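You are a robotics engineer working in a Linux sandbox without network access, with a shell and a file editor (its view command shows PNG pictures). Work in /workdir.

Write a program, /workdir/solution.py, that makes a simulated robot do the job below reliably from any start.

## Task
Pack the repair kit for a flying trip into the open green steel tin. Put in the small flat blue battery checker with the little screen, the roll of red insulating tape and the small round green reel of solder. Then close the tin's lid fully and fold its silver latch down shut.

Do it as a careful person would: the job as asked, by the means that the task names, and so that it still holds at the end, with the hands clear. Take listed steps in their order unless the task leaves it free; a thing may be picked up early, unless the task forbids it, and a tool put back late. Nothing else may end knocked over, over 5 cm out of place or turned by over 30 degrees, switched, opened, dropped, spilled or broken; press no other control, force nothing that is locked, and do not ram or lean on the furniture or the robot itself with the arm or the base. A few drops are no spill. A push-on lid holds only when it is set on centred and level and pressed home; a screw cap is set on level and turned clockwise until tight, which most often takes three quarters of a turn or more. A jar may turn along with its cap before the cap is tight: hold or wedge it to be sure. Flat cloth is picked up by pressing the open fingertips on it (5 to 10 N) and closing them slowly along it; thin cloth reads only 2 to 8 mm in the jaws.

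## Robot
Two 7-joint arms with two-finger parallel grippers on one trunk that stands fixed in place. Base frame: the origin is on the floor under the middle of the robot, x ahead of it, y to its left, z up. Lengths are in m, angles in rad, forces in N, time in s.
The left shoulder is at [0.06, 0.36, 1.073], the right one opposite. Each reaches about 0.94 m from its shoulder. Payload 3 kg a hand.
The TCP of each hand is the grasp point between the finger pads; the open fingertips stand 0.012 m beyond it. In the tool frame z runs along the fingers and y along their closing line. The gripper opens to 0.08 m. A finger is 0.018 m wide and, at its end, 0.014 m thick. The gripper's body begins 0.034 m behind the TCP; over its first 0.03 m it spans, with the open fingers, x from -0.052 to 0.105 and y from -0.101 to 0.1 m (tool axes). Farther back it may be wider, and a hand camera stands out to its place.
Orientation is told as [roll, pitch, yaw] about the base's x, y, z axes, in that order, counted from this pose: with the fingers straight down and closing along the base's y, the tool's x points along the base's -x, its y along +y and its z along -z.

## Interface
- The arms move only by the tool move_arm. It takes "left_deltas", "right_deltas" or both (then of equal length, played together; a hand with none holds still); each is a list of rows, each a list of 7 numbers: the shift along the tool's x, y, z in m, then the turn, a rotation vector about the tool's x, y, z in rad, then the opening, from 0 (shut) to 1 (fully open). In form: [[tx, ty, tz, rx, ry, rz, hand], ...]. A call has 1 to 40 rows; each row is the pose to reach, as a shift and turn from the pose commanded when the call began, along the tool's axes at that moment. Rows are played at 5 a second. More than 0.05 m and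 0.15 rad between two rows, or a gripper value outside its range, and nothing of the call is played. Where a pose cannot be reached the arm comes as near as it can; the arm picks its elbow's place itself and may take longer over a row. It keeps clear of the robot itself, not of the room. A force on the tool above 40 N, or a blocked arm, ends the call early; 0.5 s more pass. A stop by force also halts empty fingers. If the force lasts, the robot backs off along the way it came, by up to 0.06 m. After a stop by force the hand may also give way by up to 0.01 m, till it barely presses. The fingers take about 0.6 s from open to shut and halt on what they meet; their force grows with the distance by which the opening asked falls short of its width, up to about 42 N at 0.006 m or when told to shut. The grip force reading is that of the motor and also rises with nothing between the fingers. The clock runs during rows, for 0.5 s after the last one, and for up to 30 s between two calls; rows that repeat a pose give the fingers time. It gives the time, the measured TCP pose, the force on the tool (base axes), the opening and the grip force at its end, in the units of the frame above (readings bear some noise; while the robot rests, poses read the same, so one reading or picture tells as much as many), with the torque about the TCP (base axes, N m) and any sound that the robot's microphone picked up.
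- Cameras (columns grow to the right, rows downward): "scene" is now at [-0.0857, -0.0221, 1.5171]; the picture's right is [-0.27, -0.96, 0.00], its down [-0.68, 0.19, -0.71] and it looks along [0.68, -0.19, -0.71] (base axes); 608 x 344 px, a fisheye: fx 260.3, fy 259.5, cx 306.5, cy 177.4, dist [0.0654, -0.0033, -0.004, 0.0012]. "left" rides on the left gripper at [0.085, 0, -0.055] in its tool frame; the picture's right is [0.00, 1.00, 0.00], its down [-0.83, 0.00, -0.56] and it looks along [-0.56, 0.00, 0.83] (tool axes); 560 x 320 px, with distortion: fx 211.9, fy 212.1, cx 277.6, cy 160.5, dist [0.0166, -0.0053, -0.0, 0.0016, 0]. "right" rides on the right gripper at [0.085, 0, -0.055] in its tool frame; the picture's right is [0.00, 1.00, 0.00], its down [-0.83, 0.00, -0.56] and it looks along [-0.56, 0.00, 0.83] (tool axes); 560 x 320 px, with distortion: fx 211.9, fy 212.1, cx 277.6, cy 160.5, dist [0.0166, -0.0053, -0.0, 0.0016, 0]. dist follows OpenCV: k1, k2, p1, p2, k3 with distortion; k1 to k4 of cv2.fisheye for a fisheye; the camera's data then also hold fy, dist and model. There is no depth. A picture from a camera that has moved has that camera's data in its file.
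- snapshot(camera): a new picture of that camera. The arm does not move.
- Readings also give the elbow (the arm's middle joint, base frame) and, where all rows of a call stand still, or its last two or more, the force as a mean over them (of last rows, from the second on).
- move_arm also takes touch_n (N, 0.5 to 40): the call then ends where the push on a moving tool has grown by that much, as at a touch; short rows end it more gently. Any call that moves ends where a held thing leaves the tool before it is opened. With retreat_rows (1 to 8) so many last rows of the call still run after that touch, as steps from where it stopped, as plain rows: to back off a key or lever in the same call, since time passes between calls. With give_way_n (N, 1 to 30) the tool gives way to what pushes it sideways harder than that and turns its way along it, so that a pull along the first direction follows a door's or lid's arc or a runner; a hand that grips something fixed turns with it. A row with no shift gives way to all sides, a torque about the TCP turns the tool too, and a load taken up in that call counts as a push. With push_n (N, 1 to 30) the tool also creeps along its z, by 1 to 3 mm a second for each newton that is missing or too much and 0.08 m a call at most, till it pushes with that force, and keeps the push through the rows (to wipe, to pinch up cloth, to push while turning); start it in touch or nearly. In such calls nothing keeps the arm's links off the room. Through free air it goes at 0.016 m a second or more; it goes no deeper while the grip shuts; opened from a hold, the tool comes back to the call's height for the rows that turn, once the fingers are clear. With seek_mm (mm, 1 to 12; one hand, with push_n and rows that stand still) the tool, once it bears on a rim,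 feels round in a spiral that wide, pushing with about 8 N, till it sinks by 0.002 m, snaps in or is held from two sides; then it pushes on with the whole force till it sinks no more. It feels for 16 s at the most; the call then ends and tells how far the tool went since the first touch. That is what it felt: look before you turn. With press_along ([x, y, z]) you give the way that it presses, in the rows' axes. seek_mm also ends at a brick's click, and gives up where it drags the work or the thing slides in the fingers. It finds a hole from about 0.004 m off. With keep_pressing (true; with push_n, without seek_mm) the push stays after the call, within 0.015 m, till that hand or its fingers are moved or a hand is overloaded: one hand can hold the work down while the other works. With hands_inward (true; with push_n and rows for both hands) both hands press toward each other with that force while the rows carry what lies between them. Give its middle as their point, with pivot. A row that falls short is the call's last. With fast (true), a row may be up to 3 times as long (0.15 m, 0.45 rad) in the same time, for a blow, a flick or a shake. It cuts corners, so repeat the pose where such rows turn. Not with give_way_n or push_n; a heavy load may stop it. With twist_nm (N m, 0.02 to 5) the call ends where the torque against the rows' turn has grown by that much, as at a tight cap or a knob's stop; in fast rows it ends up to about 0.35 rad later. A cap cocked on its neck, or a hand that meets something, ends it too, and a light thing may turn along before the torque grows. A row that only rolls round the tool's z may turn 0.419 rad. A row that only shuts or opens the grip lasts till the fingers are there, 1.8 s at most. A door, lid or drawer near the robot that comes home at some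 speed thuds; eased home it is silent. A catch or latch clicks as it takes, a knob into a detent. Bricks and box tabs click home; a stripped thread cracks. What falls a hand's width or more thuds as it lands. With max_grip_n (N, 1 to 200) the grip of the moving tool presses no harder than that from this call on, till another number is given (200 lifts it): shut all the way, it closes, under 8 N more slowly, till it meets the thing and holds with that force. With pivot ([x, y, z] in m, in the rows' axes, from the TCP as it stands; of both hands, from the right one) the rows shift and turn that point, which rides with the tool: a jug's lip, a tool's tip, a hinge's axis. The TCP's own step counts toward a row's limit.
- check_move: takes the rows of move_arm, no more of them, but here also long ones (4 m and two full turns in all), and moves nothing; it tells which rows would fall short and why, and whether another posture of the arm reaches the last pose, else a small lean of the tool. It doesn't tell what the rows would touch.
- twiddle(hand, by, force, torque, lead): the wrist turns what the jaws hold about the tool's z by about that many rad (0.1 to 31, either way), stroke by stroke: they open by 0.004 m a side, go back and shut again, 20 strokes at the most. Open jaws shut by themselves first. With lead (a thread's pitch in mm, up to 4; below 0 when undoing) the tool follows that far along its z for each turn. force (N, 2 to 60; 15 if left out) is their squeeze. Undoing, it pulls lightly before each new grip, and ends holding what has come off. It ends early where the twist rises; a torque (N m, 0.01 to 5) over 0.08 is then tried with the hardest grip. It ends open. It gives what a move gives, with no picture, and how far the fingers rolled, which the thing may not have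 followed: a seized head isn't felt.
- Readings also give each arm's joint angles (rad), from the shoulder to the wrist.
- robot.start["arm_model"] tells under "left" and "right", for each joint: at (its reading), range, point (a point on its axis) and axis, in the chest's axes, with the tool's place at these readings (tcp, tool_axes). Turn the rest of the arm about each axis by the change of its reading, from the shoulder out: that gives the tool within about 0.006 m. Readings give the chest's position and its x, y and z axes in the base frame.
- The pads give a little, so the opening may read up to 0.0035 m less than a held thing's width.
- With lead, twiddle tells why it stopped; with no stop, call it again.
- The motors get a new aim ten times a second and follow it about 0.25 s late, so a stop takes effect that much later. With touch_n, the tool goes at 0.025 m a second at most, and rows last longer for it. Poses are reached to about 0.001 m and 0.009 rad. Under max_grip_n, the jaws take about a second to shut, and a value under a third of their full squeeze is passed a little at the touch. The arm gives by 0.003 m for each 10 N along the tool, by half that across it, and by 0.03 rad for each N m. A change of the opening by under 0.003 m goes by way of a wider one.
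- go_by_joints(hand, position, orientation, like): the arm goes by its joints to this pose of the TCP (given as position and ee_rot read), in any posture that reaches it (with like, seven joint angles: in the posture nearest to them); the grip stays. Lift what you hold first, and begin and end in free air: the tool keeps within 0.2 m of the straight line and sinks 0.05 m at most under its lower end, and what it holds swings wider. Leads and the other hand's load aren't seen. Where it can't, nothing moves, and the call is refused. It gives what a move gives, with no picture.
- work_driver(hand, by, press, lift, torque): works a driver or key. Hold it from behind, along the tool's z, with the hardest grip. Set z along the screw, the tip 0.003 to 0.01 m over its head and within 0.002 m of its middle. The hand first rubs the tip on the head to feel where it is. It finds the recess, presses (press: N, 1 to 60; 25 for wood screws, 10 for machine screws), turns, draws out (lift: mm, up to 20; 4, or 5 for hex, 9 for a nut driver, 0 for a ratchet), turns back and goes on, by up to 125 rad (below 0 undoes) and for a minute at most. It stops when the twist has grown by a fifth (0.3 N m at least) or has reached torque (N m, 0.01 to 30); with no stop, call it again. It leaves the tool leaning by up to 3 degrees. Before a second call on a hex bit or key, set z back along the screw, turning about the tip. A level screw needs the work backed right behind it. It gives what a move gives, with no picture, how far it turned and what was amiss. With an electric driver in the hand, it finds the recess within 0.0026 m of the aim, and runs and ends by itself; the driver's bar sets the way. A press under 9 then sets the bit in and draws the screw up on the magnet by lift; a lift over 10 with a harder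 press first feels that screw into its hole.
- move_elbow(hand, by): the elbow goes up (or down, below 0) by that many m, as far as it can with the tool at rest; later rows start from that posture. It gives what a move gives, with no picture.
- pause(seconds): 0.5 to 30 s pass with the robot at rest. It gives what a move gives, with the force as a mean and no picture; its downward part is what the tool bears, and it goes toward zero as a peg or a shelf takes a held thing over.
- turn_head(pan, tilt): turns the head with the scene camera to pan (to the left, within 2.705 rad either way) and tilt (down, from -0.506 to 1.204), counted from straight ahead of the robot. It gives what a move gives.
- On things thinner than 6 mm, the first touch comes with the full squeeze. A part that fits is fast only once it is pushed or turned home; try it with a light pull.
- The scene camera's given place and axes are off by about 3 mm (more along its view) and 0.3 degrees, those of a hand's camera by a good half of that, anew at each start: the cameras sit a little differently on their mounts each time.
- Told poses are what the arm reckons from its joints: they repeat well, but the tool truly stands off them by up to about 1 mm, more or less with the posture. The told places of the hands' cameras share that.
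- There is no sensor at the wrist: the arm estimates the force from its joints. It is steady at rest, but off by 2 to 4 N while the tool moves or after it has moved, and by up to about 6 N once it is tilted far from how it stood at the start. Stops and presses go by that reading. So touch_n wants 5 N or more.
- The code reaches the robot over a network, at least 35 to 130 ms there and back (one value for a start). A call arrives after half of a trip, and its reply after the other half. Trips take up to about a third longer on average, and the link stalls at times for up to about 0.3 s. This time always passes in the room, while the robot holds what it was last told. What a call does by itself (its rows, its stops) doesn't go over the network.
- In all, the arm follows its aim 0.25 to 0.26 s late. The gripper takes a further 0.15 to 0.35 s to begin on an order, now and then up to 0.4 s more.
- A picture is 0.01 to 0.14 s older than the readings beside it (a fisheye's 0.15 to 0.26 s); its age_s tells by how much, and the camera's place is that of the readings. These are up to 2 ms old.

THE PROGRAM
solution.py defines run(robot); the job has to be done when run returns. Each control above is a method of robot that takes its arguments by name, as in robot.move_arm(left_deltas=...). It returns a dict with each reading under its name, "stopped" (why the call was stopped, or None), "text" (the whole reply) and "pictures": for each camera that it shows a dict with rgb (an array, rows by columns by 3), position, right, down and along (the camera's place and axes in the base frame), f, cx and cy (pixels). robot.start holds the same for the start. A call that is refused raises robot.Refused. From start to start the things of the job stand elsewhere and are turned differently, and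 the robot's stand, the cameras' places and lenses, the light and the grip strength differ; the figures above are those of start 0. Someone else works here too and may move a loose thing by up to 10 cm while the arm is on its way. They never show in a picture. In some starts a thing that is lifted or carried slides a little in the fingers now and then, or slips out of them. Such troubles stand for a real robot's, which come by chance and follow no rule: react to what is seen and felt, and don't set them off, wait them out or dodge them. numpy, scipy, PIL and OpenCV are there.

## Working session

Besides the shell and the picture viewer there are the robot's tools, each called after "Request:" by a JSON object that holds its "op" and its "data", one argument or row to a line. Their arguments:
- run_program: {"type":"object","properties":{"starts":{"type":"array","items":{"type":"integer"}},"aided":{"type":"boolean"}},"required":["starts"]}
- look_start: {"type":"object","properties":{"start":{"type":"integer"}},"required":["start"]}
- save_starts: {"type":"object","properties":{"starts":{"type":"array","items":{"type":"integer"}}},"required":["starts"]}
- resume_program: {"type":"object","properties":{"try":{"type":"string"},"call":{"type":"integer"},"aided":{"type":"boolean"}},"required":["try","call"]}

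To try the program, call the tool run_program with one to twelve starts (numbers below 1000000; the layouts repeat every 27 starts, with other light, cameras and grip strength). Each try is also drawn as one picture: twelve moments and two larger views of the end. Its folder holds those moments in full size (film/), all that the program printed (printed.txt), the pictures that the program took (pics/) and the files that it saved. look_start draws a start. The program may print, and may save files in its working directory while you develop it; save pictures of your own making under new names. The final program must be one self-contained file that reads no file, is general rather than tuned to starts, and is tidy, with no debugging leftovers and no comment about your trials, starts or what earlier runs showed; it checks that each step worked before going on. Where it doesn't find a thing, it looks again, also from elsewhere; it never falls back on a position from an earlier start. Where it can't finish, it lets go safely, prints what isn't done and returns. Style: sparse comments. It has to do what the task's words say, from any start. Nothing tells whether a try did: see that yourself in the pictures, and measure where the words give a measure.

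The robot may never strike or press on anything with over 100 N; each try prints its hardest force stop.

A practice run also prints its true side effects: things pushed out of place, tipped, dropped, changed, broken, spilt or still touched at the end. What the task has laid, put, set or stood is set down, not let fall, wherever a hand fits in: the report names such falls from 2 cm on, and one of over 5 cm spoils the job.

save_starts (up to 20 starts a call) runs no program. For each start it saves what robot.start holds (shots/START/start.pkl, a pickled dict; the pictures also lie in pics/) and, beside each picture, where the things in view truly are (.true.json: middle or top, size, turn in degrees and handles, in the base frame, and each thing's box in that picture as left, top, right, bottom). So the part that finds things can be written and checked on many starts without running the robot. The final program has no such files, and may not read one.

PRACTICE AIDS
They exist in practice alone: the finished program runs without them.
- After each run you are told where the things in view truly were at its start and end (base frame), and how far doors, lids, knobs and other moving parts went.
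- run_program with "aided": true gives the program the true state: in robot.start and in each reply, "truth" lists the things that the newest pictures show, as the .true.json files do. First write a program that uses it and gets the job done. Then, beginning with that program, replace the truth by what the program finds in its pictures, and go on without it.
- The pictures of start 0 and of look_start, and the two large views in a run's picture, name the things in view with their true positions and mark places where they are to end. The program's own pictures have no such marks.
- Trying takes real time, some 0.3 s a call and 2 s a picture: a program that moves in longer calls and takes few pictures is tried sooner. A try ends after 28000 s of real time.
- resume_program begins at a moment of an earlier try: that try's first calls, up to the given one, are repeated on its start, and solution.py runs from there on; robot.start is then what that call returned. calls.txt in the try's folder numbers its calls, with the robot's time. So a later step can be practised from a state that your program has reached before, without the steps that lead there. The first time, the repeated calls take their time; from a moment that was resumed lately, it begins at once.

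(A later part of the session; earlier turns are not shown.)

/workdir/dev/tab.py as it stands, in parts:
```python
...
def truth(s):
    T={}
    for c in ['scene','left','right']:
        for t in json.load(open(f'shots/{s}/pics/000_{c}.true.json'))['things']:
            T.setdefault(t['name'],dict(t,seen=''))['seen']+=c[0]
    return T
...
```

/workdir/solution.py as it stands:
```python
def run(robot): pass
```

```bash
cd /workdir && cat dev/offline.py dev/build.sh dev/tab.py dev/see_test.py dev/base.py
```

```text
import sys; sys.path.insert(0,'dev')
from see_test import *
def setup(s):
    T=truth(s); st=pickle.load(open(f'shots/{s}/start.pkl','rb')); arms={h:Arm(h,st) for h in HANDS}
    t=T['steel battery tin']; tin=Tin(*(np.array([*t['centre'][:2],0.9])+turn(2,rad(t['yaw']))@[0,0.003,0]),rad(t['yaw']))
    things={n:np.array([*T[m]['centre'][:2],0.9,rad(T[m]['yaw'])]) for n,m in NAMES.items()}
    park={}
    for h in HANDS:
        q,_=arms[h].postures(np.array([[0.33,-0.44*arms[h].inward,1.4,0,0,0]]),0.02); park[h]=q[(arms[h].swivel(q)+np.abs(q[:,2])).argmin()]
    B=Bench(start_views(s),tin,things)
    return arms,tin,things,park,B
def show(p):
    P=arms[p.side].pose(between(np.array([p.start]+p.way),[8]*len(p.way)))[0]
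    return f" {p.side} c={p.cost:.1f} fall={p.fall*1000:.0f}/{p.drop*1000:.0f} g_p={np.degrees(p.grasp[4]):.0f} rel={np.degrees(p.goal[3:5]).round()} hops={len(p.way)} zmax={P[:,2].max():.2f} xmin={P[:,0].min():.2f}"
if __name__=='__main__':
  for s in map(int,sys.argv[1:] or range(27)):
    arms,tin,things,park,B=setup(s); print('start',s,'yaw',round(np.degrees(tin.yaw)))
    support=TIN_FLOOR
    for n in NAMES:
        place=things.pop(n); target=tin_target(tin,n,tin.world([0,-.014,support])); t0=time.time()
        sp=[Space(arms[h],tin,things,arms[o].spheres(park[o],0.08)) for h,o in zip(HANDS,HANDS[::-1])]
        en=[plan_entries(x,n,target) for x in sp]
        for attempt in range(3):
            p=cheapest(plan_carry(x,B,n,place,e) for x,e in zip(sp,en)); out=f'   {n:8s}'+(show(p) if p else ' none')
            if p and (p.fall<0.036 or attempt): break
            r=plan_relay(sp,B,n,place,en,p.cost-1 if p else 99)
            if r: print(out,'-> relay',show(r),r.spot.round(2),f'{time.time()-t0:.1f}s'); place=r.spot; continue
            if p: out+=' (no better relay)'; break
            if attempt: break
            d=cheapest(plan_drag(x,B,n,place) for x in sp)
            if not d: break
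            place=place+np.r_[d.keys[2,:2]-d.keys[1,:2],0,0]; print(out,'-> drag',d.side,round(d.cost,1),np.degrees(d.keys[1,3:]).round(),place.round(2),f'{time.time()-t0:.1f}s')
        print(out,f'{time.time()-t0:.1f}s',flush=True); support+=0.02
#!/bin/bash
cd /workdir; cat src/*.py > ${1:-/tmp/all.py}
import json,pickle,glob,numpy as np
def truth(s):
    T={}
    for c in ['scene','left','right']:
        for t in json.load(open(f'shots/{s}/pics/000_{c}.true.json'))['things']:
            T.setdefault(t['name'],dict(t,seen=''))['seen']+=c[0]
    return T
if __name__=='__main__':
  for s in range(40):
    T=truth(s); d=pickle.load(open(f'shots/{s}/start.pkl','rb'))
    print(s,'L',d['left_position'],'R',d['right_position'],'head',d['head pan, tilt'],'chest',d['chest position'])
    for n,t in T.items():
        if 'size' in t: print('   ',n,t['centre'],t['size'],t['yaw'],t['foot_top_z'],t['seen'])
        else: print('   ',n,t['centre'],'h',t['handles'],'ax',t['axis'],'piv',t['pivot'],t['now'],t['shut_open'],t['seen'])
import sys,time,pickle; sys.path.insert(0,'dev')
import os; os.system('/workdir/dev/build.sh /tmp/all%d.py'%os.getpid()); exec(compile(open('/tmp/all%d.py'%os.getpid()).read(),'/tmp/all%d.py'%os.getpid(),'exec'))
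from tab import truth
NAMES={'checker':'pack checker','tape':'insulating tape','reel':'solder reel'}
def start_views(s):
    st=pickle.load(open(f'shots/{s}/start.pkl','rb')); arms={h:Arm(h,st) for h in HANDS}
    sp=[arms[h].spheres(np.array(st[h+'_joint angles']),0.08) for h in HANDS]
    sp=np.vstack([c for c,_ in sp]),np.concatenate([r for _,r in sp])
    return [View(st['pictures'][c],sp,BENCH_TINT) for c in('scene','left','right')]
if __name__=='__main__':
  for s in map(int,sys.argv[1:] or range(40)):
    t0=time.time(); T=truth(s); views=start_views(s); t1=time.time()
    t=T['steel battery tin']; c=np.array([*t['centre'][:2],0.9])+turn(2,rad(t['yaw']))@[0,0.003,0]
    place,m=find_tin(views,0.9); t2=time.time()
    out=f"{s:2d} tin {((place[:3]-c)*1000).round(1)} {np.degrees(wrap(place[3]-rad(t['yaw']))):+.1f} m={m:.2f}"
    tin=Tin(*place)
    for n,k in NAMES.items():
        p,m=find_thing(views,n,place[2],tin)
        out+=f" | {n} "+(f"{((p[:2]-T[k]['centre'][:2])*1000).round(0)} m={m:.2f}" if p is not None else 'none')
        out+=' (%.2f)'%find_thing(views,n,place[2],tin,np.linalg.norm(MAP-T[k]['centre'][:2],axis=-1)>0.07)[1]
        if n=='checker' and p is not None: out+=f" {np.degrees(wrap(p[3]-rad(T[k]['yaw']))):+.0f}"
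    print(out,f'{t1-t0:.1f} {t2-t1:.1f} {time.time()-t2:.1f}',flush=True)
import numpy as np, cv2, pickle
from scipy.spatial.transform import Rotation as Rot
DOWN=np.diag([-1.,1.,-1.])
Z=np.array([0,0,1.])
def unit(v):
    v=np.asarray(v,float); return v/np.linalg.norm(v)
def rot(axis,a): return Rot.from_rotvec(unit(axis)*a).as_matrix()
def frame(z,x):
    z=unit(z); x=unit(np.asarray(x,float)-z*np.dot(x,z)); return np.column_stack([x,np.cross(z,x),z])
class Bot:
    def __init__(s,robot):
        s.r=robot; s.last=robot.start; s.truth={}; s.note(robot.start); s.cmd={h:s.pose(h) for h in('left','right')}
        s.open={h:1.0 if s.last[h+'_finger_force']<2 and s.last[h+'_width']>0.07 else 0.0 for h in('left','right')}
        s.log=[]
    def note(s,rep):
        if 'left_position' in rep: s.last=rep
        for t in rep.get('truth',[]) or []: s.truth[t['name']]=t
        return rep
    def pose(s,h):
        return np.array(s.last[h+'_position']),Rot.from_euler('xyz',s.last[h+'_ee_rot']).as_matrix()@DOWN
    def rows(s,h,way,step,turn):
        p0,R0=s.cmd[h]; out=[]; p,R=p0,R0
        for q,Q in way:
            rv=Rot.from_matrix(R.T@Q).as_rotvec()
            n=max(1,int(np.ceil(max(np.linalg.norm(q-p)/step,np.linalg.norm(rv)/turn))))
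            for k in range(1,n+1):
                out.append((p+(q-p)*k/n,R@Rot.from_rotvec(rv*k/n).as_matrix()))
            p,R=q,Q
        return out
    def go(s,h,way,grip=None,step=0.04,turn=0.13,**kw):
        if grip is not None: s.open[h]=grip
        poses=s.rows(h,[(np.asarray(p,float),R) for p,R in way],step,turn)
        while poses:
            part,poses=poses[:40],poses[40:]
            p0,R0=s.cmd[h]
            rows=[[*(R0.T@(p-p0)),*Rot.from_matrix(R0.T@R).as_rotvec(),s.open[h]] for p,R in part]
            rep=s.note(s.r.move_arm(**{h+'_deltas':[[float(v) for v in r] for r in rows]},**kw))
            p,R=s.pose(h); e=np.linalg.norm(p-part[-1][0]); a=Rot.from_matrix(R.T@part[-1][1]).magnitude()
            print(f"go {h} t={rep['time_s']:.1f} p={p.round(4)} err={e:.4f} {a:.3f} F={rep[h+'_wrist_force']} w={rep[h+'_width']} g={rep[h+'_finger_force']} stop={str(rep['stopped'])[:70]}",[l[:60] for l in rep['text'].split('\n') if not l.startswith(('left_','right_','time_s','chest','head','left joints','right joints','stopped','stops so'))])
            if rep['stopped'] or e>0.006 or a>0.05:
                s.cmd[h]=(p,R); return rep
            s.cmd[h]=part[-1]
        return rep
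    def snap(s,cam,tag=''):
        rep=s.note(s.r.snapshot(camera=cam)); pic=rep['pictures'][cam]
        s.log.append(dict(tag=tag,cam=cam,pic=pic,truth=dict(s.truth),poses={h:s.pose(h) for h in('left','right')}))
        return pic
    def save(s): pickle.dump(s.log,open('log.pkl','wb'))
CAM=np.array([0.085,0,-0.055]); CAM_ALONG=unit([-0.562,0,0.827])
def view_pose(eye,target,up):
    a=unit(np.asarray(target,float)-eye); A=frame(a,up); B=frame(CAM_ALONG,[1,0,0]); R=A@B.T
    return np.asarray(eye,float)-R@CAM,R
```

```bash
cd /workdir && ls runs runs/* | head -120; python3 - <<'E'
import pickle
d=pickle.load(open('shots/0/start.pkl','rb'))
for k,v in d.items():
    if k not in('pictures','arm_model','text'): print(k,v)
print({k:(v if k!='rgb' else v.shape) for k,v in d['pictures']['left'].items()})
print({k:(v if k!='rgb' else v.shape) for k,v in d['pictures']['scene'].items()})
E
```

```text
runs:
002_start1
004_start1
005_start1
006_start1
007_start1
008_start1
009_start1
010_start1
011_start1
012_start0

runs/002_start1:
pics

runs/004_start1:
calls.txt
film
film.png
log.pkl
pics
printed.txt
solution.py

runs/005_start1:
calls.txt
film
film.png
log.pkl
pics
printed.txt
solution.py

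runs/006_start1:
calls.txt
film
film.png
log.pkl
pics
printed.txt
solution.py

runs/007_start1:
calls.txt
film
film.png
log.pkl
pics
printed.txt
solution.py

runs/008_start1:
calls.txt
film
film.png
log.pkl
pics
printed.txt
solution.py

runs/009_start1:
calls.txt
film
film.png
log.pkl
pics
printed.txt
solution.py

runs/010_start1:
calls.txt
film
film.png
log.pkl
pics
printed.txt
solution.py

runs/011_start1:
pics
printed.txt
solution.py

runs/012_start0:
pics
printed.txt
solution.py
stopped None
time_s 0.0
left_position [0.4288, 0.2275, 1.3934]
left_ee_rot [0.0, 0.0, 0.0]
left_wrist_force [0.0, 0.0, 0.0]
left_ft_torque [0.0, 0.0, 0.0]
left_width 0.08
left_finger_force 0.0
left_joint angles [0.08, -0.365, 0.183, 1.595, 0.068, 1.904, 0.274]
left_elbow [0.022, 0.3479, 1.3971]
right_position [0.3262, -0.0787, 1.4531]
right_ee_rot [0.0, 0.0, 0.0]
right_wrist_force [0.0, 0.0, 0.0]
right_ft_torque [0.0, 0.0, 0.0]
right_width 0.08
right_finger_force 0.1
right_joint angles [0.682, -0.239, 0.096, 1.295, 0.026, 2.086, 0.789]
right_elbow [0.0589, -0.351, 1.3989]
chest position [-0.0001, -0.0001, 1.0729]
chest axes [[1.0, -0.0002, 0.0], [0.0002, 1.0, 0.0], [0.0, 0.0, 1.0]]
head pan, tilt [-0.274, 0.785]
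{'position': array([0.343 , 0.2265, 1.4484]), 'right': array([-0.0013,  1.    , -0.0015]), 'down': array([0.8272, 0.0019, 0.562 ]), 'along': array([ 5.620e-01, -6.000e-04, -8.272e-01]), 'f': 211.9, 'cx': 277.6, 'cy': 160.5, 'fy': 212.1, 'dist': array([ 0.0166, -0.0053, -0.    ,  0.0016,  0.    ]), 'model': 'radial', 'age_s': 0.03, 'rgb': (320, 560, 3)}
{'position': array([-0.0857, -0.0221,  1.5171]), 'right': array([-0.2712, -0.9625,  0.    ]), 'down': array([-0.6804,  0.1917, -0.7073]), 'along': array([ 0.6808, -0.1918, -0.7069]), 'f': 260.3, 'cx': 306.5, 'cy': 177.4, 'fy': 259.5, 'dist': array([ 0.0654, -0.0033, -0.004 ,  0.0012]), 'model': 'fisheye', 'age_s': 0.199, 'rgb': (344, 608, 3)}
```

```bash
cd /workdir && python3 - <<'E'
import sys; sys.path.insert(0,'dev')
from tab import truth
import pickle, numpy as np
for s in range(27):
    T=truth(s); d=pickle.load(open(f'shots/{s}/start.pkl','rb'))
    t=T['steel battery tin']
    print(s,'tin',np.round(t['centre'][:2],2),round(t['yaw']),*[f"{n}:{np.round(T[m]['centre'][:2],2)}" for n,m in (('C','pack checker'),('T','insulating tape'),('R','solder reel'))],'L',np.round(d['left_position'],2),'R',np.round(d['right_position'],2),np.round(d['head pan, tilt'],2))
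print(list(truth(0)))
E
```

```text
0 tin [0.66 0.14] 6 C:[0.68 0.37] T:[ 0.64 -0.23] R:[ 0.79 -0.37] L [0.43 0.23 1.39] R [ 0.33 -0.08  1.45] [-0.27  0.78]
1 tin [ 0.61 -0.06] -94 C:[0.64 0.18] T:[ 0.57 -0.41] R:[ 0.61 -0.32] L [0.33 0.08 1.44] R [ 0.55 -0.31  1.36] [-0.44  0.3 ]
2 tin [ 0.66 -0.04] 11 C:[0.66 0.31] T:[ 0.56 -0.21] R:[ 0.59 -0.3 ] L [0.53 0.19 1.35] R [ 0.39 -0.14  1.42] [-0.32  0.34]
3 tin [0.73 0.16] 1 C:[0.8  0.32] T:[ 0.61 -0.01] R:[ 0.72 -0.02] L [0.46 0.34 1.4 ] R [ 0.4  -0.07  1.38] [0.3 0.7]
4 tin [ 0.67 -0.04] -77 C:[0.64 0.36] T:[ 0.69 -0.41] R:[ 0.78 -0.29] L [0.39 0.11 1.4 ] R [ 0.48 -0.3   1.39] [0.25 0.41]
5 tin [0.75 0.04] -69 C:[0.73 0.34] T:[ 0.72 -0.44] R:[ 0.84 -0.18] L [0.57 0.28 1.35] R [ 0.44 -0.21  1.41] [-0.18  0.41]
6 tin [0.66 0.03] -113 C:[0.77 0.35] T:[ 0.72 -0.25] R:[ 0.69 -0.37] L [0.46 0.17 1.41] R [ 0.37 -0.17  1.45] [-0.02  0.45]
7 tin [0.67 0.01] -173 C:[0.74 0.36] T:[ 0.7  -0.38] R:[ 0.62 -0.2 ] L [0.44 0.2  1.41] R [ 0.47 -0.27  1.37] [-0.32  0.93]
8 tin [ 0.74 -0.05] -34 C:[0.79 0.37] T:[ 0.76 -0.43] R:[ 0.76 -0.21] L [0.47 0.14 1.39] R [ 0.36 -0.19  1.44] [0.27 0.76]
9 tin [0.72 0.07] -8 C:[0.75 0.33] T:[ 0.61 -0.27] R:[ 0.71 -0.11] L [0.52 0.32 1.38] R [ 0.45 -0.18  1.41] [-0.32  0.71]
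10 tin [ 0.62 -0.09] -12 C:[0.58 0.18] T:[ 0.7  -0.24] R:[ 0.6  -0.42] L [0.4  0.09 1.4 ] R [ 0.41 -0.26  1.43] [-0.15  0.7 ]
11 tin [0.63 0.03] -111 C:[0.57 0.25] T:[ 0.67 -0.29] R:[ 0.72 -0.19] L [0.44 0.19 1.36] R [ 0.45 -0.19  1.4 ] [-0.05  0.43]
12 tin [0.62 0.07] -135 C:[0.62 0.32] T:[ 0.74 -0.44] R:[ 0.73 -0.32] L [0.39 0.13 1.43] R [ 0.45 -0.19  1.37] [-0.28  0.97]
13 tin [0.72 0.02] -139 C:[0.72 0.34] T:[ 0.68 -0.48] R:[ 0.71 -0.4 ] L [0.38 0.16 1.43] R [ 0.43 -0.23  1.35] [0.2  0.94]
14 tin [ 0.66 -0.08] -66 C:[0.65 0.2 ] T:[ 0.66 -0.45] R:[ 0.76 -0.38] L [0.4  0.07 1.39] R [ 0.44 -0.31  1.4 ] [-0.22  0.89]
15 tin [ 0.65 -0.03] -74 C:[0.69 0.4 ] T:[ 0.7 -0.3] R:[ 0.79 -0.36] L [0.32 0.1  1.44] R [ 0.5  -0.26  1.35] [0.38 0.72]
16 tin [ 0.68 -0.12] -164 C:[0.63 0.27] T:[ 0.76 -0.37] R:[ 0.72 -0.28] L [0.41 0.04 1.37] R [ 0.49 -0.28  1.38] [-0.18  0.88]
17 tin [0.63 0.11] 87 C:[0.62 0.37] T:[ 0.76 -0.32] R:[ 0.77 -0.11] L [0.42 0.24 1.43] R [ 0.39 -0.14  1.43] [-0.17  0.92]
18 tin [0.72 0.05] -19 C:[0.68 0.37] T:[ 0.74 -0.42] R:[ 0.78 -0.17] L [0.48 0.26 1.41] R [ 0.39 -0.12  1.4 ] [0.25 0.85]
19 tin [0.63 0.03] 25 C:[0.67 0.26] T:[ 0.69 -0.47] R:[ 0.71 -0.25] L [0.37 0.18 1.45] R [ 0.43 -0.23  1.39] [-0.36  0.78]
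20 tin [0.7  0.02] 128 C:[0.73 0.38] T:[ 0.68 -0.24] R:[ 0.74 -0.34] L [0.39 0.12 1.42] R [ 0.44 -0.2   1.37] [-0.19  0.56]
21 tin [ 0.72 -0.02] -69 C:[0.66 0.25] T:[ 0.83 -0.36] R:[ 0.7  -0.37] L [0.52 0.2  1.36] R [ 0.38 -0.15  1.43] [0.12 0.39]
22 tin [ 0.62 -0.14] 13 C:[0.62 0.27] T:[ 0.64 -0.35] R:[ 0.59 -0.44] L [0.39 0.12 1.42] R [ 0.41 -0.26  1.43] [-0.06  0.88]
23 tin [0.72 0.02] 12 C:[0.68 0.26] T:[ 0.72 -0.22] R:[ 0.84 -0.35] L [0.46 0.16 1.36] R [ 0.53 -0.25  1.37] [0.07 0.85]
24 tin [0.71 0.03] 155 C:[0.66 0.22] T:[ 0.64 -0.25] R:[ 0.67 -0.45] L [0.47 0.11 1.37] R [ 0.47 -0.27  1.4 ] [0.13 0.9 ]
25 tin [0.71 0.01] -137 C:[0.72 0.33] T:[ 0.6  -0.44] R:[ 0.78 -0.17] L [0.39 0.13 1.42] R [ 0.42 -0.25  1.43] [-0.16  0.42]
26 tin [0.38 0.53] -156 C:[0.24 0.71] T:[0.8  0.19] R:[0.5  0.28] L [0.27 0.41 1.36] R [ 0.45 -0.36  1.36] [0.61 0.6 ]
['pack checker', 'steel battery tin', 'insulating tape', 'solder reel', 'battery tin lid', 'battery tin latch']
```

```bash
cd /workdir && for r in 006 008 009; do echo "== $r"; tail -n +58 runs/${r}_start1/solution.py | head -70; echo; cat runs/${r}_start1/printed.txt | cut -c1-200 | tail -45; done
```

```text
== 006
        a=np.radians(a); return W(x,0.069-s*np.cos(a)+n*np.sin(a),0.137+s*np.sin(a)+n*np.cos(a))
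    def st():
        b.snap('left'); t=b.truth
        print('   lid',t['battery tin lid']['now'],'latch',t['battery tin latch']['now'],t['battery tin latch']['pivot'],t['battery tin latch']['centre'],t['battery tin latch']['handles'],'tin',t['steel battery tin']['centre'],t['steel battery tin']['yaw'])
    robot.turn_head(pan=0,tilt=0.7)
    p,R=view_pose(np.array([0.50,0.27,1.15]),W(0,0,0.15),[-0.5,0,1])
    b.go('left',[([0.40,0.3,1.35],DOWN),(p,R)]); st()
    R=frame(-Z,A[:,0])
    b.go('right',[(W(0.075,0.0,0.36),DOWN),(W(0.075,0.11,0.34),R)],grip=0)
    b.go('right',[(lid(0.075,0.13,0.025,98),R)],touch_n=8); st()
    for a in (90,80,65,45,25,10):
        b.go('right',[(lid(0.075,0.125,0.016,a),R)],step=0.006,touch_n=15); robot.pause(seconds=1); st()
        if b.truth['battery tin lid']['now']<5: break
    b.go('right',[(W(0.075,0,0.3),R)]); st()
    b.save()

go left t=6.5 p=[0.5428 0.2004 1.0899] err=0.0007 0.004 F=[0.7, -1.0, 1.4] w=0.08 g=0.1 stop=None ["left joints allow a turn about the tool's z of: [3.84, -1.745]"]
   lid 98.0 latch 100.0 [0.696, -0.061, 1.168] [0.71, -0.062, 1.191] [[0.725, -0.063, 1.207]] tin [0.608, -0.055, 0.967] -94.0
go right t=10.7 p=[ 0.7119 -0.1374  1.2403] err=0.0007 0.005 F=[1.7, -0.1, 1.7] w=0.0 g=25.0 stop=None ["right joints allow a turn about the tool's z of: [3.316, -2.618]"]
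go right t=14.4 p=[ 0.7141 -0.1376  1.1619] err=0.0004 0.002 F=[2.1, -1.2, 2.0] w=0.0 g=25.2 stop=None ["right joints allow a turn about the tool's z of: [3.316, -2.618]"]
   lid 98.0 latch 100.0 [0.696, -0.061, 1.168] [0.71, -0.062, 1.191] [[0.725, -0.063, 1.207]] tin [0.608, -0.055, 0.967] -94.0
go right t=16.1 p=[ 0.6871 -0.1357  1.1643] err=0.0023 0.002 F=[2.5, -0.3, 5.5] w=0.0 g=25.1 stop=None ["right joints allow a turn about the tool's z of: [3.316, -2.618]"]
   lid 88.4 latch 100.0 [0.674, -0.06, 1.169] [0.684, -0.06, 1.195] [[0.696, -0.061, 1.212]] tin [0.608, -0.055, 0.967] -94.0
go right t=19.1 p=[ 0.6658 -0.1343  1.1631] err=0.0003 0.000 F=[0.8, 0.3, 1.1] w=0.0 g=24.7 stop=None ["right joints allow a turn about the tool's z of: [3.142, -2.618]"]
   lid -0.0 latch 92.5 [0.545, -0.051, 1.038] [0.519, -0.049, 1.045] [[0.5, -0.047, 1.055]] tin [0.608, -0.055, 0.967] -94.0
go right t=21.6 p=[ 0.6025 -0.1296  1.1997] err=0.0005 0.002 F=[1.2, 0.8, 1.1] w=0.0 g=24.3 stop=None ["right joints allow a turn about the tool's z of: [3.142, -2.443]"]
   lid -0.0 latch 92.5 [0.545, -0.051, 1.038] [0.519, -0.049, 1.045] [[0.5, -0.047, 1.055]] tin [0.608, -0.055, 0.967] -94.0
== 008
        a=np.radians(a); return W(x,0.069-s*np.cos(a)+n*np.sin(a),0.137+s*np.sin(a)+n*np.cos(a))
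    def latch(u,v,a,be):
        f=np.radians(a+be-90); return lid(0,0.132,0.001,a)+A@np.array([0,-u*np.cos(f)+v*np.sin(f),u*np.sin(f)+v*np.cos(f)])
    def hand(g):
        g=np.radians(g); return frame(-A@np.array([0,-np.cos(g),np.sin(g)]),A@np.array([0,-np.sin(g),-np.cos(g)]))
    def st():
        b.snap('left'); t=b.truth
        print('   lid',t['battery tin lid']['now'],'latch',t['battery tin latch']['now'],'tin',t['steel battery tin']['centre'],t['steel battery tin']['yaw'])
    robot.turn_head(pan=0,tilt=0.7)
    p,R=view_pose(W(-0.22,-0.075,0.26),W(0,-0.075,0.13),[0,0,1])
    b.go('left',[([0.40,0.3,1.35],DOWN),(p+[0,0,0.1],R),(p,R)]); st()
    g=latch(0.033,0.011,98,100); R=hand(80)
    b.go('right',[(g-R[:,2]*0.06,R),(g,R)],grip=0.6); b.snap('right')
    b.go('right',[(g,R)]*5,grip=0.0,max_grip_n=10); b.snap('right'); st()
    for a0,a1,n in ((98,40,12),(40,8,10),(8,0,8),(0,-2,3)):
        b.go('right',[(latch(0.033,0.011,a,100),R) for a in np.linspace(a0,a1,n)[1:]]); st(); b.snap('right')
    p,_=b.pose('right')
    b.go('right',[(p,R)]*3,grip=0.6); st()
    b.go('right',[(W(0,-0.098,0.19),R)]); b.go('right',[(W(0,-0.098,0.19),R)]*2,grip=0,max_grip_n=200); st()
    for y,z in ((-0.098,0.14),(-0.098,0.115),(-0.095,0.108),(-0.092,0.108),(-0.089,0.108),(-0.086,0.108),(-0.083,0.108)):
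        b.go('right',[(W(0,y,z),R)],touch_n=10,step=0.004); st()
    b.go('right',[(W(0,-0.13,0.115),R),(W(0,-0.13,0.25),R)]); st(); b.snap('right')
    b.save()

go left t=7.3 p=[0.5444 0.1102 1.0783] err=0.0007 0.003 F=[0.9, -1.2, 0.5] w=0.08 g=0.1 stop=None []
   lid 98.0 latch 100.0 tin [0.608, -0.055, 0.967] -94.0
go right t=9.9 p=[ 0.7167 -0.0618  1.1965] err=0.0012 0.004 F=[0.5, 0.5, 2.2] w=0.0481 g=0.1 stop=None []
go right t=12.7 p=[ 0.717  -0.0625  1.1957] err=0.0003 0.004 F=[1.3, 0.7, 1.4] w=0.032 g=8.6 stop=None []
   lid 98.0 latch 100.0 tin [0.608, -0.055, 0.967] -94.0
go right t=15.6 p=[ 0.5641 -0.0522  1.155 ] err=0.0004 0.005 F=[5.6, -0.9, -1.0] w=0.032 g=9.1 stop=None []
   lid 41.5 latch 100.0 tin [0.604, -0.055, 0.967] -94.0
go right t=18.0 p=[ 0.5183 -0.049   1.0766] err=0.0006 0.003 F=[4.3, 0.8, 0.8] w=0.032 g=9.7 stop=None []
   lid 8.8 latch 100.0 tin [0.604, -0.055, 0.967] -94.0
go right t=20.1 p=[ 0.5146 -0.0485  1.055 ] err=0.0004 0.003 F=[4.9, 0.9, 1.2] w=0.032 g=9.5 stop=None []
   lid 0.9 latch 100.0 tin [0.604, -0.055, 0.967] -94.0
go right t=21.1 p=[ 0.5139 -0.0484  1.0512] err=0.0023 0.004 F=[3.5, 0.0, 4.4] w=0.0317 g=8.8 stop=None []
   lid -0.0 latch 97.6 tin [0.603, -0.055, 0.967] -94.0
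go right t=22.4 p=[ 0.5136 -0.0484  1.0512] err=0.0003 0.004 F=[0.7, 0.7, 1.8] w=0.0478 g=0.0 stop=None []
   lid -0.0 latch 96.0 tin [0.603, -0.055, 0.967] -94.0
go right t=23.2 p=[ 0.5096 -0.0482  1.0902] err=0.0007 0.004 F=[1.4, 0.1, 0.1] w=0.0478 g=0.1 stop=None []
go right t=24.8 p=[ 0.5094 -0.0481  1.0901] err=0.0008 0.004 F=[1.1, 0.3, 0.7] w=0.0 g=25.0 stop=None []
   lid -0.0 latch 96.0 tin [0.603, -0.055, 0.967] -94.0
go right t=28.0 p=[ 0.5091 -0.048   1.0401] err=0.0012 0.004 F=[1.3, -0.8, 3.1] w=0.0 g=25.0 stop=None []
   lid -0.0 latch 45.3 tin [0.603, -0.055, 0.967] -94.0
go right t=30.0 p=[ 0.5093 -0.048   1.0152] err=0.0010 0.004 F=[1.2, -1.5, 2.5] w=0.0 g=25.4 stop=None []
   lid -0.0 latch 19.3 tin [0.603, -0.055, 0.967] -94.0
go right t=31.0 p=[ 0.5137 -0.048   1.0092] err=0.0013 0.005 F=[2.3, -1.0, 5.0] w=0.0 g=24.6 stop=None []
   lid -0.0 latch 10.2 tin [0.603, -0.055, 0.967] -94.0
go right t=31.8 p=[ 0.5156 -0.0484  1.0078] err=0.0007 0.004 F=[1.1, -1.4, 1.5] w=0.0 g=25.3 stop=None ['heard: click']
   lid -0.0 latch 0.1 tin [0.603, -0.055, 0.967] -94.0
go right t=32.6 p=[ 0.519  -0.0491  1.0085] err=0.0006 0.004 F=[1.0, -1.0, 1.0] w=0.0 g=24.8 stop=None []
   lid -0.0 latch 0.1 tin [0.603, -0.055, 0.967] -94.0
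go right t=33.4 p=[ 0.5216 -0.0491  1.0086] err=0.0009 0.004 F=[1.1, -1.2, 1.0] w=0.0 g=24.6 stop=None []
   lid -0.0 latch 0.1 tin [0.603, -0.055, 0.967] -94.0
go right t=34.2 p=[ 0.5231 -0.0487  1.008 ] err=0.0022 0.003 F=[-3.4, -0.8, 1.1] w=0.0 g=25.0 stop=None []
   lid -0.0 latch -0.0 tin [0.605, -0.055, 0.967] -94.0
go right t=36.0 p=[ 0.4784 -0.0457  1.1504] err=0.0005 0.002 F=[1.9, -0.9, 0.8] w=0.0 g=24.5 stop=None []
   lid -0.0 latch -0.0 tin [0.605, -0.055, 0.967] -94.0
== 009
        o='left' if h=='right' else 'right'
        b.go(o,[([0.2,-s*0.55,1.35],DOWN)])
        rec(h,'start'); yaw=0
        for i in range(22):
            while True:
                p=np.array([rng.uniform(0.35,0.7),s*rng.uniform(-0.1,0.45),rng.uniform(1.27,1.33)])
                if np.hypot(p[0]-0.06,p[1]-s*0.36)<0.66: break
            yaw=np.clip(yaw+rng.uniform(-1.5,1.8)*(-s),*sorted([s*1.2,-s*4.2]))
            R=Rot.from_rotvec([*rng.normal(0,0.2,2),0]).as_matrix()@rot(Z,yaw)@DOWN
            way=[b.cmd[h],(p,R)]
            b.go(h,[(p,R)]); rec(h,'move',way)
            if i%6==5:
                b.note(robot.move_elbow(hand=h,by=float(rng.choice([-0.06,0.06])))); rec(h,'elbow')
                b.go(h,[b.cmd[h]]*10); rec(h,'still',[b.cmd[h]]*2)
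        q=list(D[-1]['q']); q[6]=0.0
        try:
            b.note(robot.go_by_joints(hand=h,position=[0.4,s*0.3,1.35],orientation=[0,0,0],like=[0.5,0.1,-0.5,1.5,0,1.8,0])); rec(h,'joints'); b.cmd[h]=b.pose(h); print(b.last['text'])
        except robot.Refused as e: print(e)
    pickle.dump((D,robot.start['arm_model']),open('log.pkl','wb'))

go left t=81.6 p=[0.5203 0.0174 1.2788] err=0.0011 0.004 F=[-1.7, 0.9, -0.6] w=0.08 g=0.0 stop=None []
go left t=84.8 p=[0.6192 0.1897 1.2787] err=0.0007 0.003 F=[-1.4, -1.8, -0.6] w=0.08 g=0.1 stop=None []
go left t=87.5 p=[0.4156 0.1161 1.284 ] err=0.0003 0.001 F=[-0.4, -0.2, -0.8] w=0.08 g=0.2 stop=None []
go left t=89.3 p=[0.5675 0.2822 1.3021] err=0.0017 0.008 F=[-2.1, 0.8, 0.5] w=0.08 g=0.0 stop=None []
go left t=91.3 p=[0.4198 0.444  1.3155] err=0.0008 0.004 F=[-1.0, -1.4, -0.4] w=0.08 g=0.0 stop=None []
go left t=93.3 p=[0.4831 0.1765 1.2707] err=0.0008 0.007 F=[-2.0, -0.7, -0.1] w=0.08 g=0.0 stop=None []
go left t=96.7 p=[0.4832 0.1769 1.2707] err=0.0005 0.003 F=[-2.2, 0.0, 0.4] w=0.08 g=0.0 stop=None []
go left t=99.6 p=[0.6119 0.1439 1.2831] err=0.0007 0.005 F=[-2.0, 0.5, -0.5] w=0.08 g=0.0 stop=None []
go left t=101.4 p=[0.5619 0.3434 1.308 ] err=0.0002 0.004 F=[-0.9, -2.2, -0.8] w=0.08 g=0.0 stop=None []
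go left t=104.7 p=[0.5061 0.1049 1.2991] err=0.0007 0.004 F=[-1.2, 0.6, 0.4] w=0.08 g=0.1 stop=None []
go left t=108.4 p=[0.4864 0.3354 1.3066] err=0.0007 0.004 F=[-3.8, 0.6, 0.0] w=0.08 g=0.1 stop=None []
go left t=111.0 p=[0.4509 0.33   1.2854] err=0.0007 0.005 F=[-0.4, -0.7, 0.0] w=0.08 g=0.1 stop=None []
go left t=113.9 p=[0.6208 0.1907 1.308 ] err=0.0014 0.005 F=[-1.0, -2.1, -0.3] w=0.08 g=0.1 stop=None []
go left t=119.3 p=[0.6208 0.1913 1.3068] err=0.0003 0.004 F=[-1.1, -0.7, -0.2] w=0.08 g=0.0 stop=None []
go left t=121.5 p=[0.4048 0.4231 1.2792] err=0.0009 0.007 F=[-2.0, -0.5, 0.5] w=0.08 g=0.1 stop=None []
go left t=124.4 p=[ 0.447 -0.027  1.273] err=0.0009 0.009 F=[-0.6, 0.4, 0.0] w=0.08 g=0.0 stop=None []
go left t=127.4 p=[0.5074 0.4261 1.3274] err=0.0006 0.003 F=[-2.2, -1.6, 0.3] w=0.08 g=0.1 stop=None []
go left t=131.1 p=[ 0.4763 -0.0475  1.3064] err=0.0011 0.003 F=[-1.6, -0.5, 0.6] w=0.08 g=0.0 stop=None []
go left t=133.6 p=[0.3842 0.308  1.3093] err=0.0005 0.004 F=[-1.6, 0.1, -0.1] w=0.08 g=0.0 stop=None []
go left t=137.3 p=[ 0.5893 -0.0142  1.294 ] err=0.0010 0.003 F=[-1.1, -0.7, -0.1] w=0.08 g=0.2 stop=None []
go left t=142.9 p=[ 0.5893 -0.0142  1.294 ] err=0.0010 0.003 F=[-0.7, -1.1, -0.1] w=0.08 g=0.0 stop=None []
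go left t=144.6 p=[0.4951 0.1548 1.3228] err=0.0003 0.006 F=[-3.0, -1.2, 0.5] w=0.08 g=0.0 stop=None []
go left t=146.8 p=[ 0.3711 -0.0488  1.3286] err=0.0010 0.005 F=[-2.0, -1.2, -0.2] w=0.08 g=0.0 stop=None []
go left t=148.5 p=[0.4855 0.0874 1.3224] err=0.0009 0.005 F=[-1.2, -0.8, -0.2] w=0.08 g=0.1 stop=None []
go left t=150.1 p=[ 0.5676 -0.0352  1.2767] err=0.0007 0.006 F=[-1.0, -0.5, -0.6] w=0.08 g=0.1 stop=None []
time_s: 154.4
left_position: [0.4, 0.3, 1.3498]
left_ee_rot: [0.002, 0.002, 0.003]
left_wrist_force: [-1.4, -0.3, -1.1]
left_ft_torque: [0.13, -0.27, -0.07]
left_width: 0.08
left_finger_force: 0.0
left_joint angles: [0.215, -0.553, -0.024, 1.883, -0.016, 1.813, 0.194]
left_elbow: [-0.0329, 0.382, 1.3852]
right_position: [0.1988, -0.5494, 1.3509]
right_ee_rot: [0.002, 0.0, -0.002]
right_wrist_force: [0.0, -0.4, 2.3]
right_ft_torque: [-0.13, 0.06, 0.07]
right_width: 0.08
right_finger_force: 0.1
right_joint angles: [0.11, -1.019, -0.375, 2.021, -0.365, 2.079, -0.276]
right_elbow: [-0.1641, -0.4151, 1.304]
chest position: [-0.0001, -0.0003, 1.0729]
chest axes: [[1.0, 0.0001, -0.0001], [-0.0001, 1.0, 0.0001], [0.0001, -0.0001, 1.0]]
head pan, tilt: [-0.435, 0.302]
```

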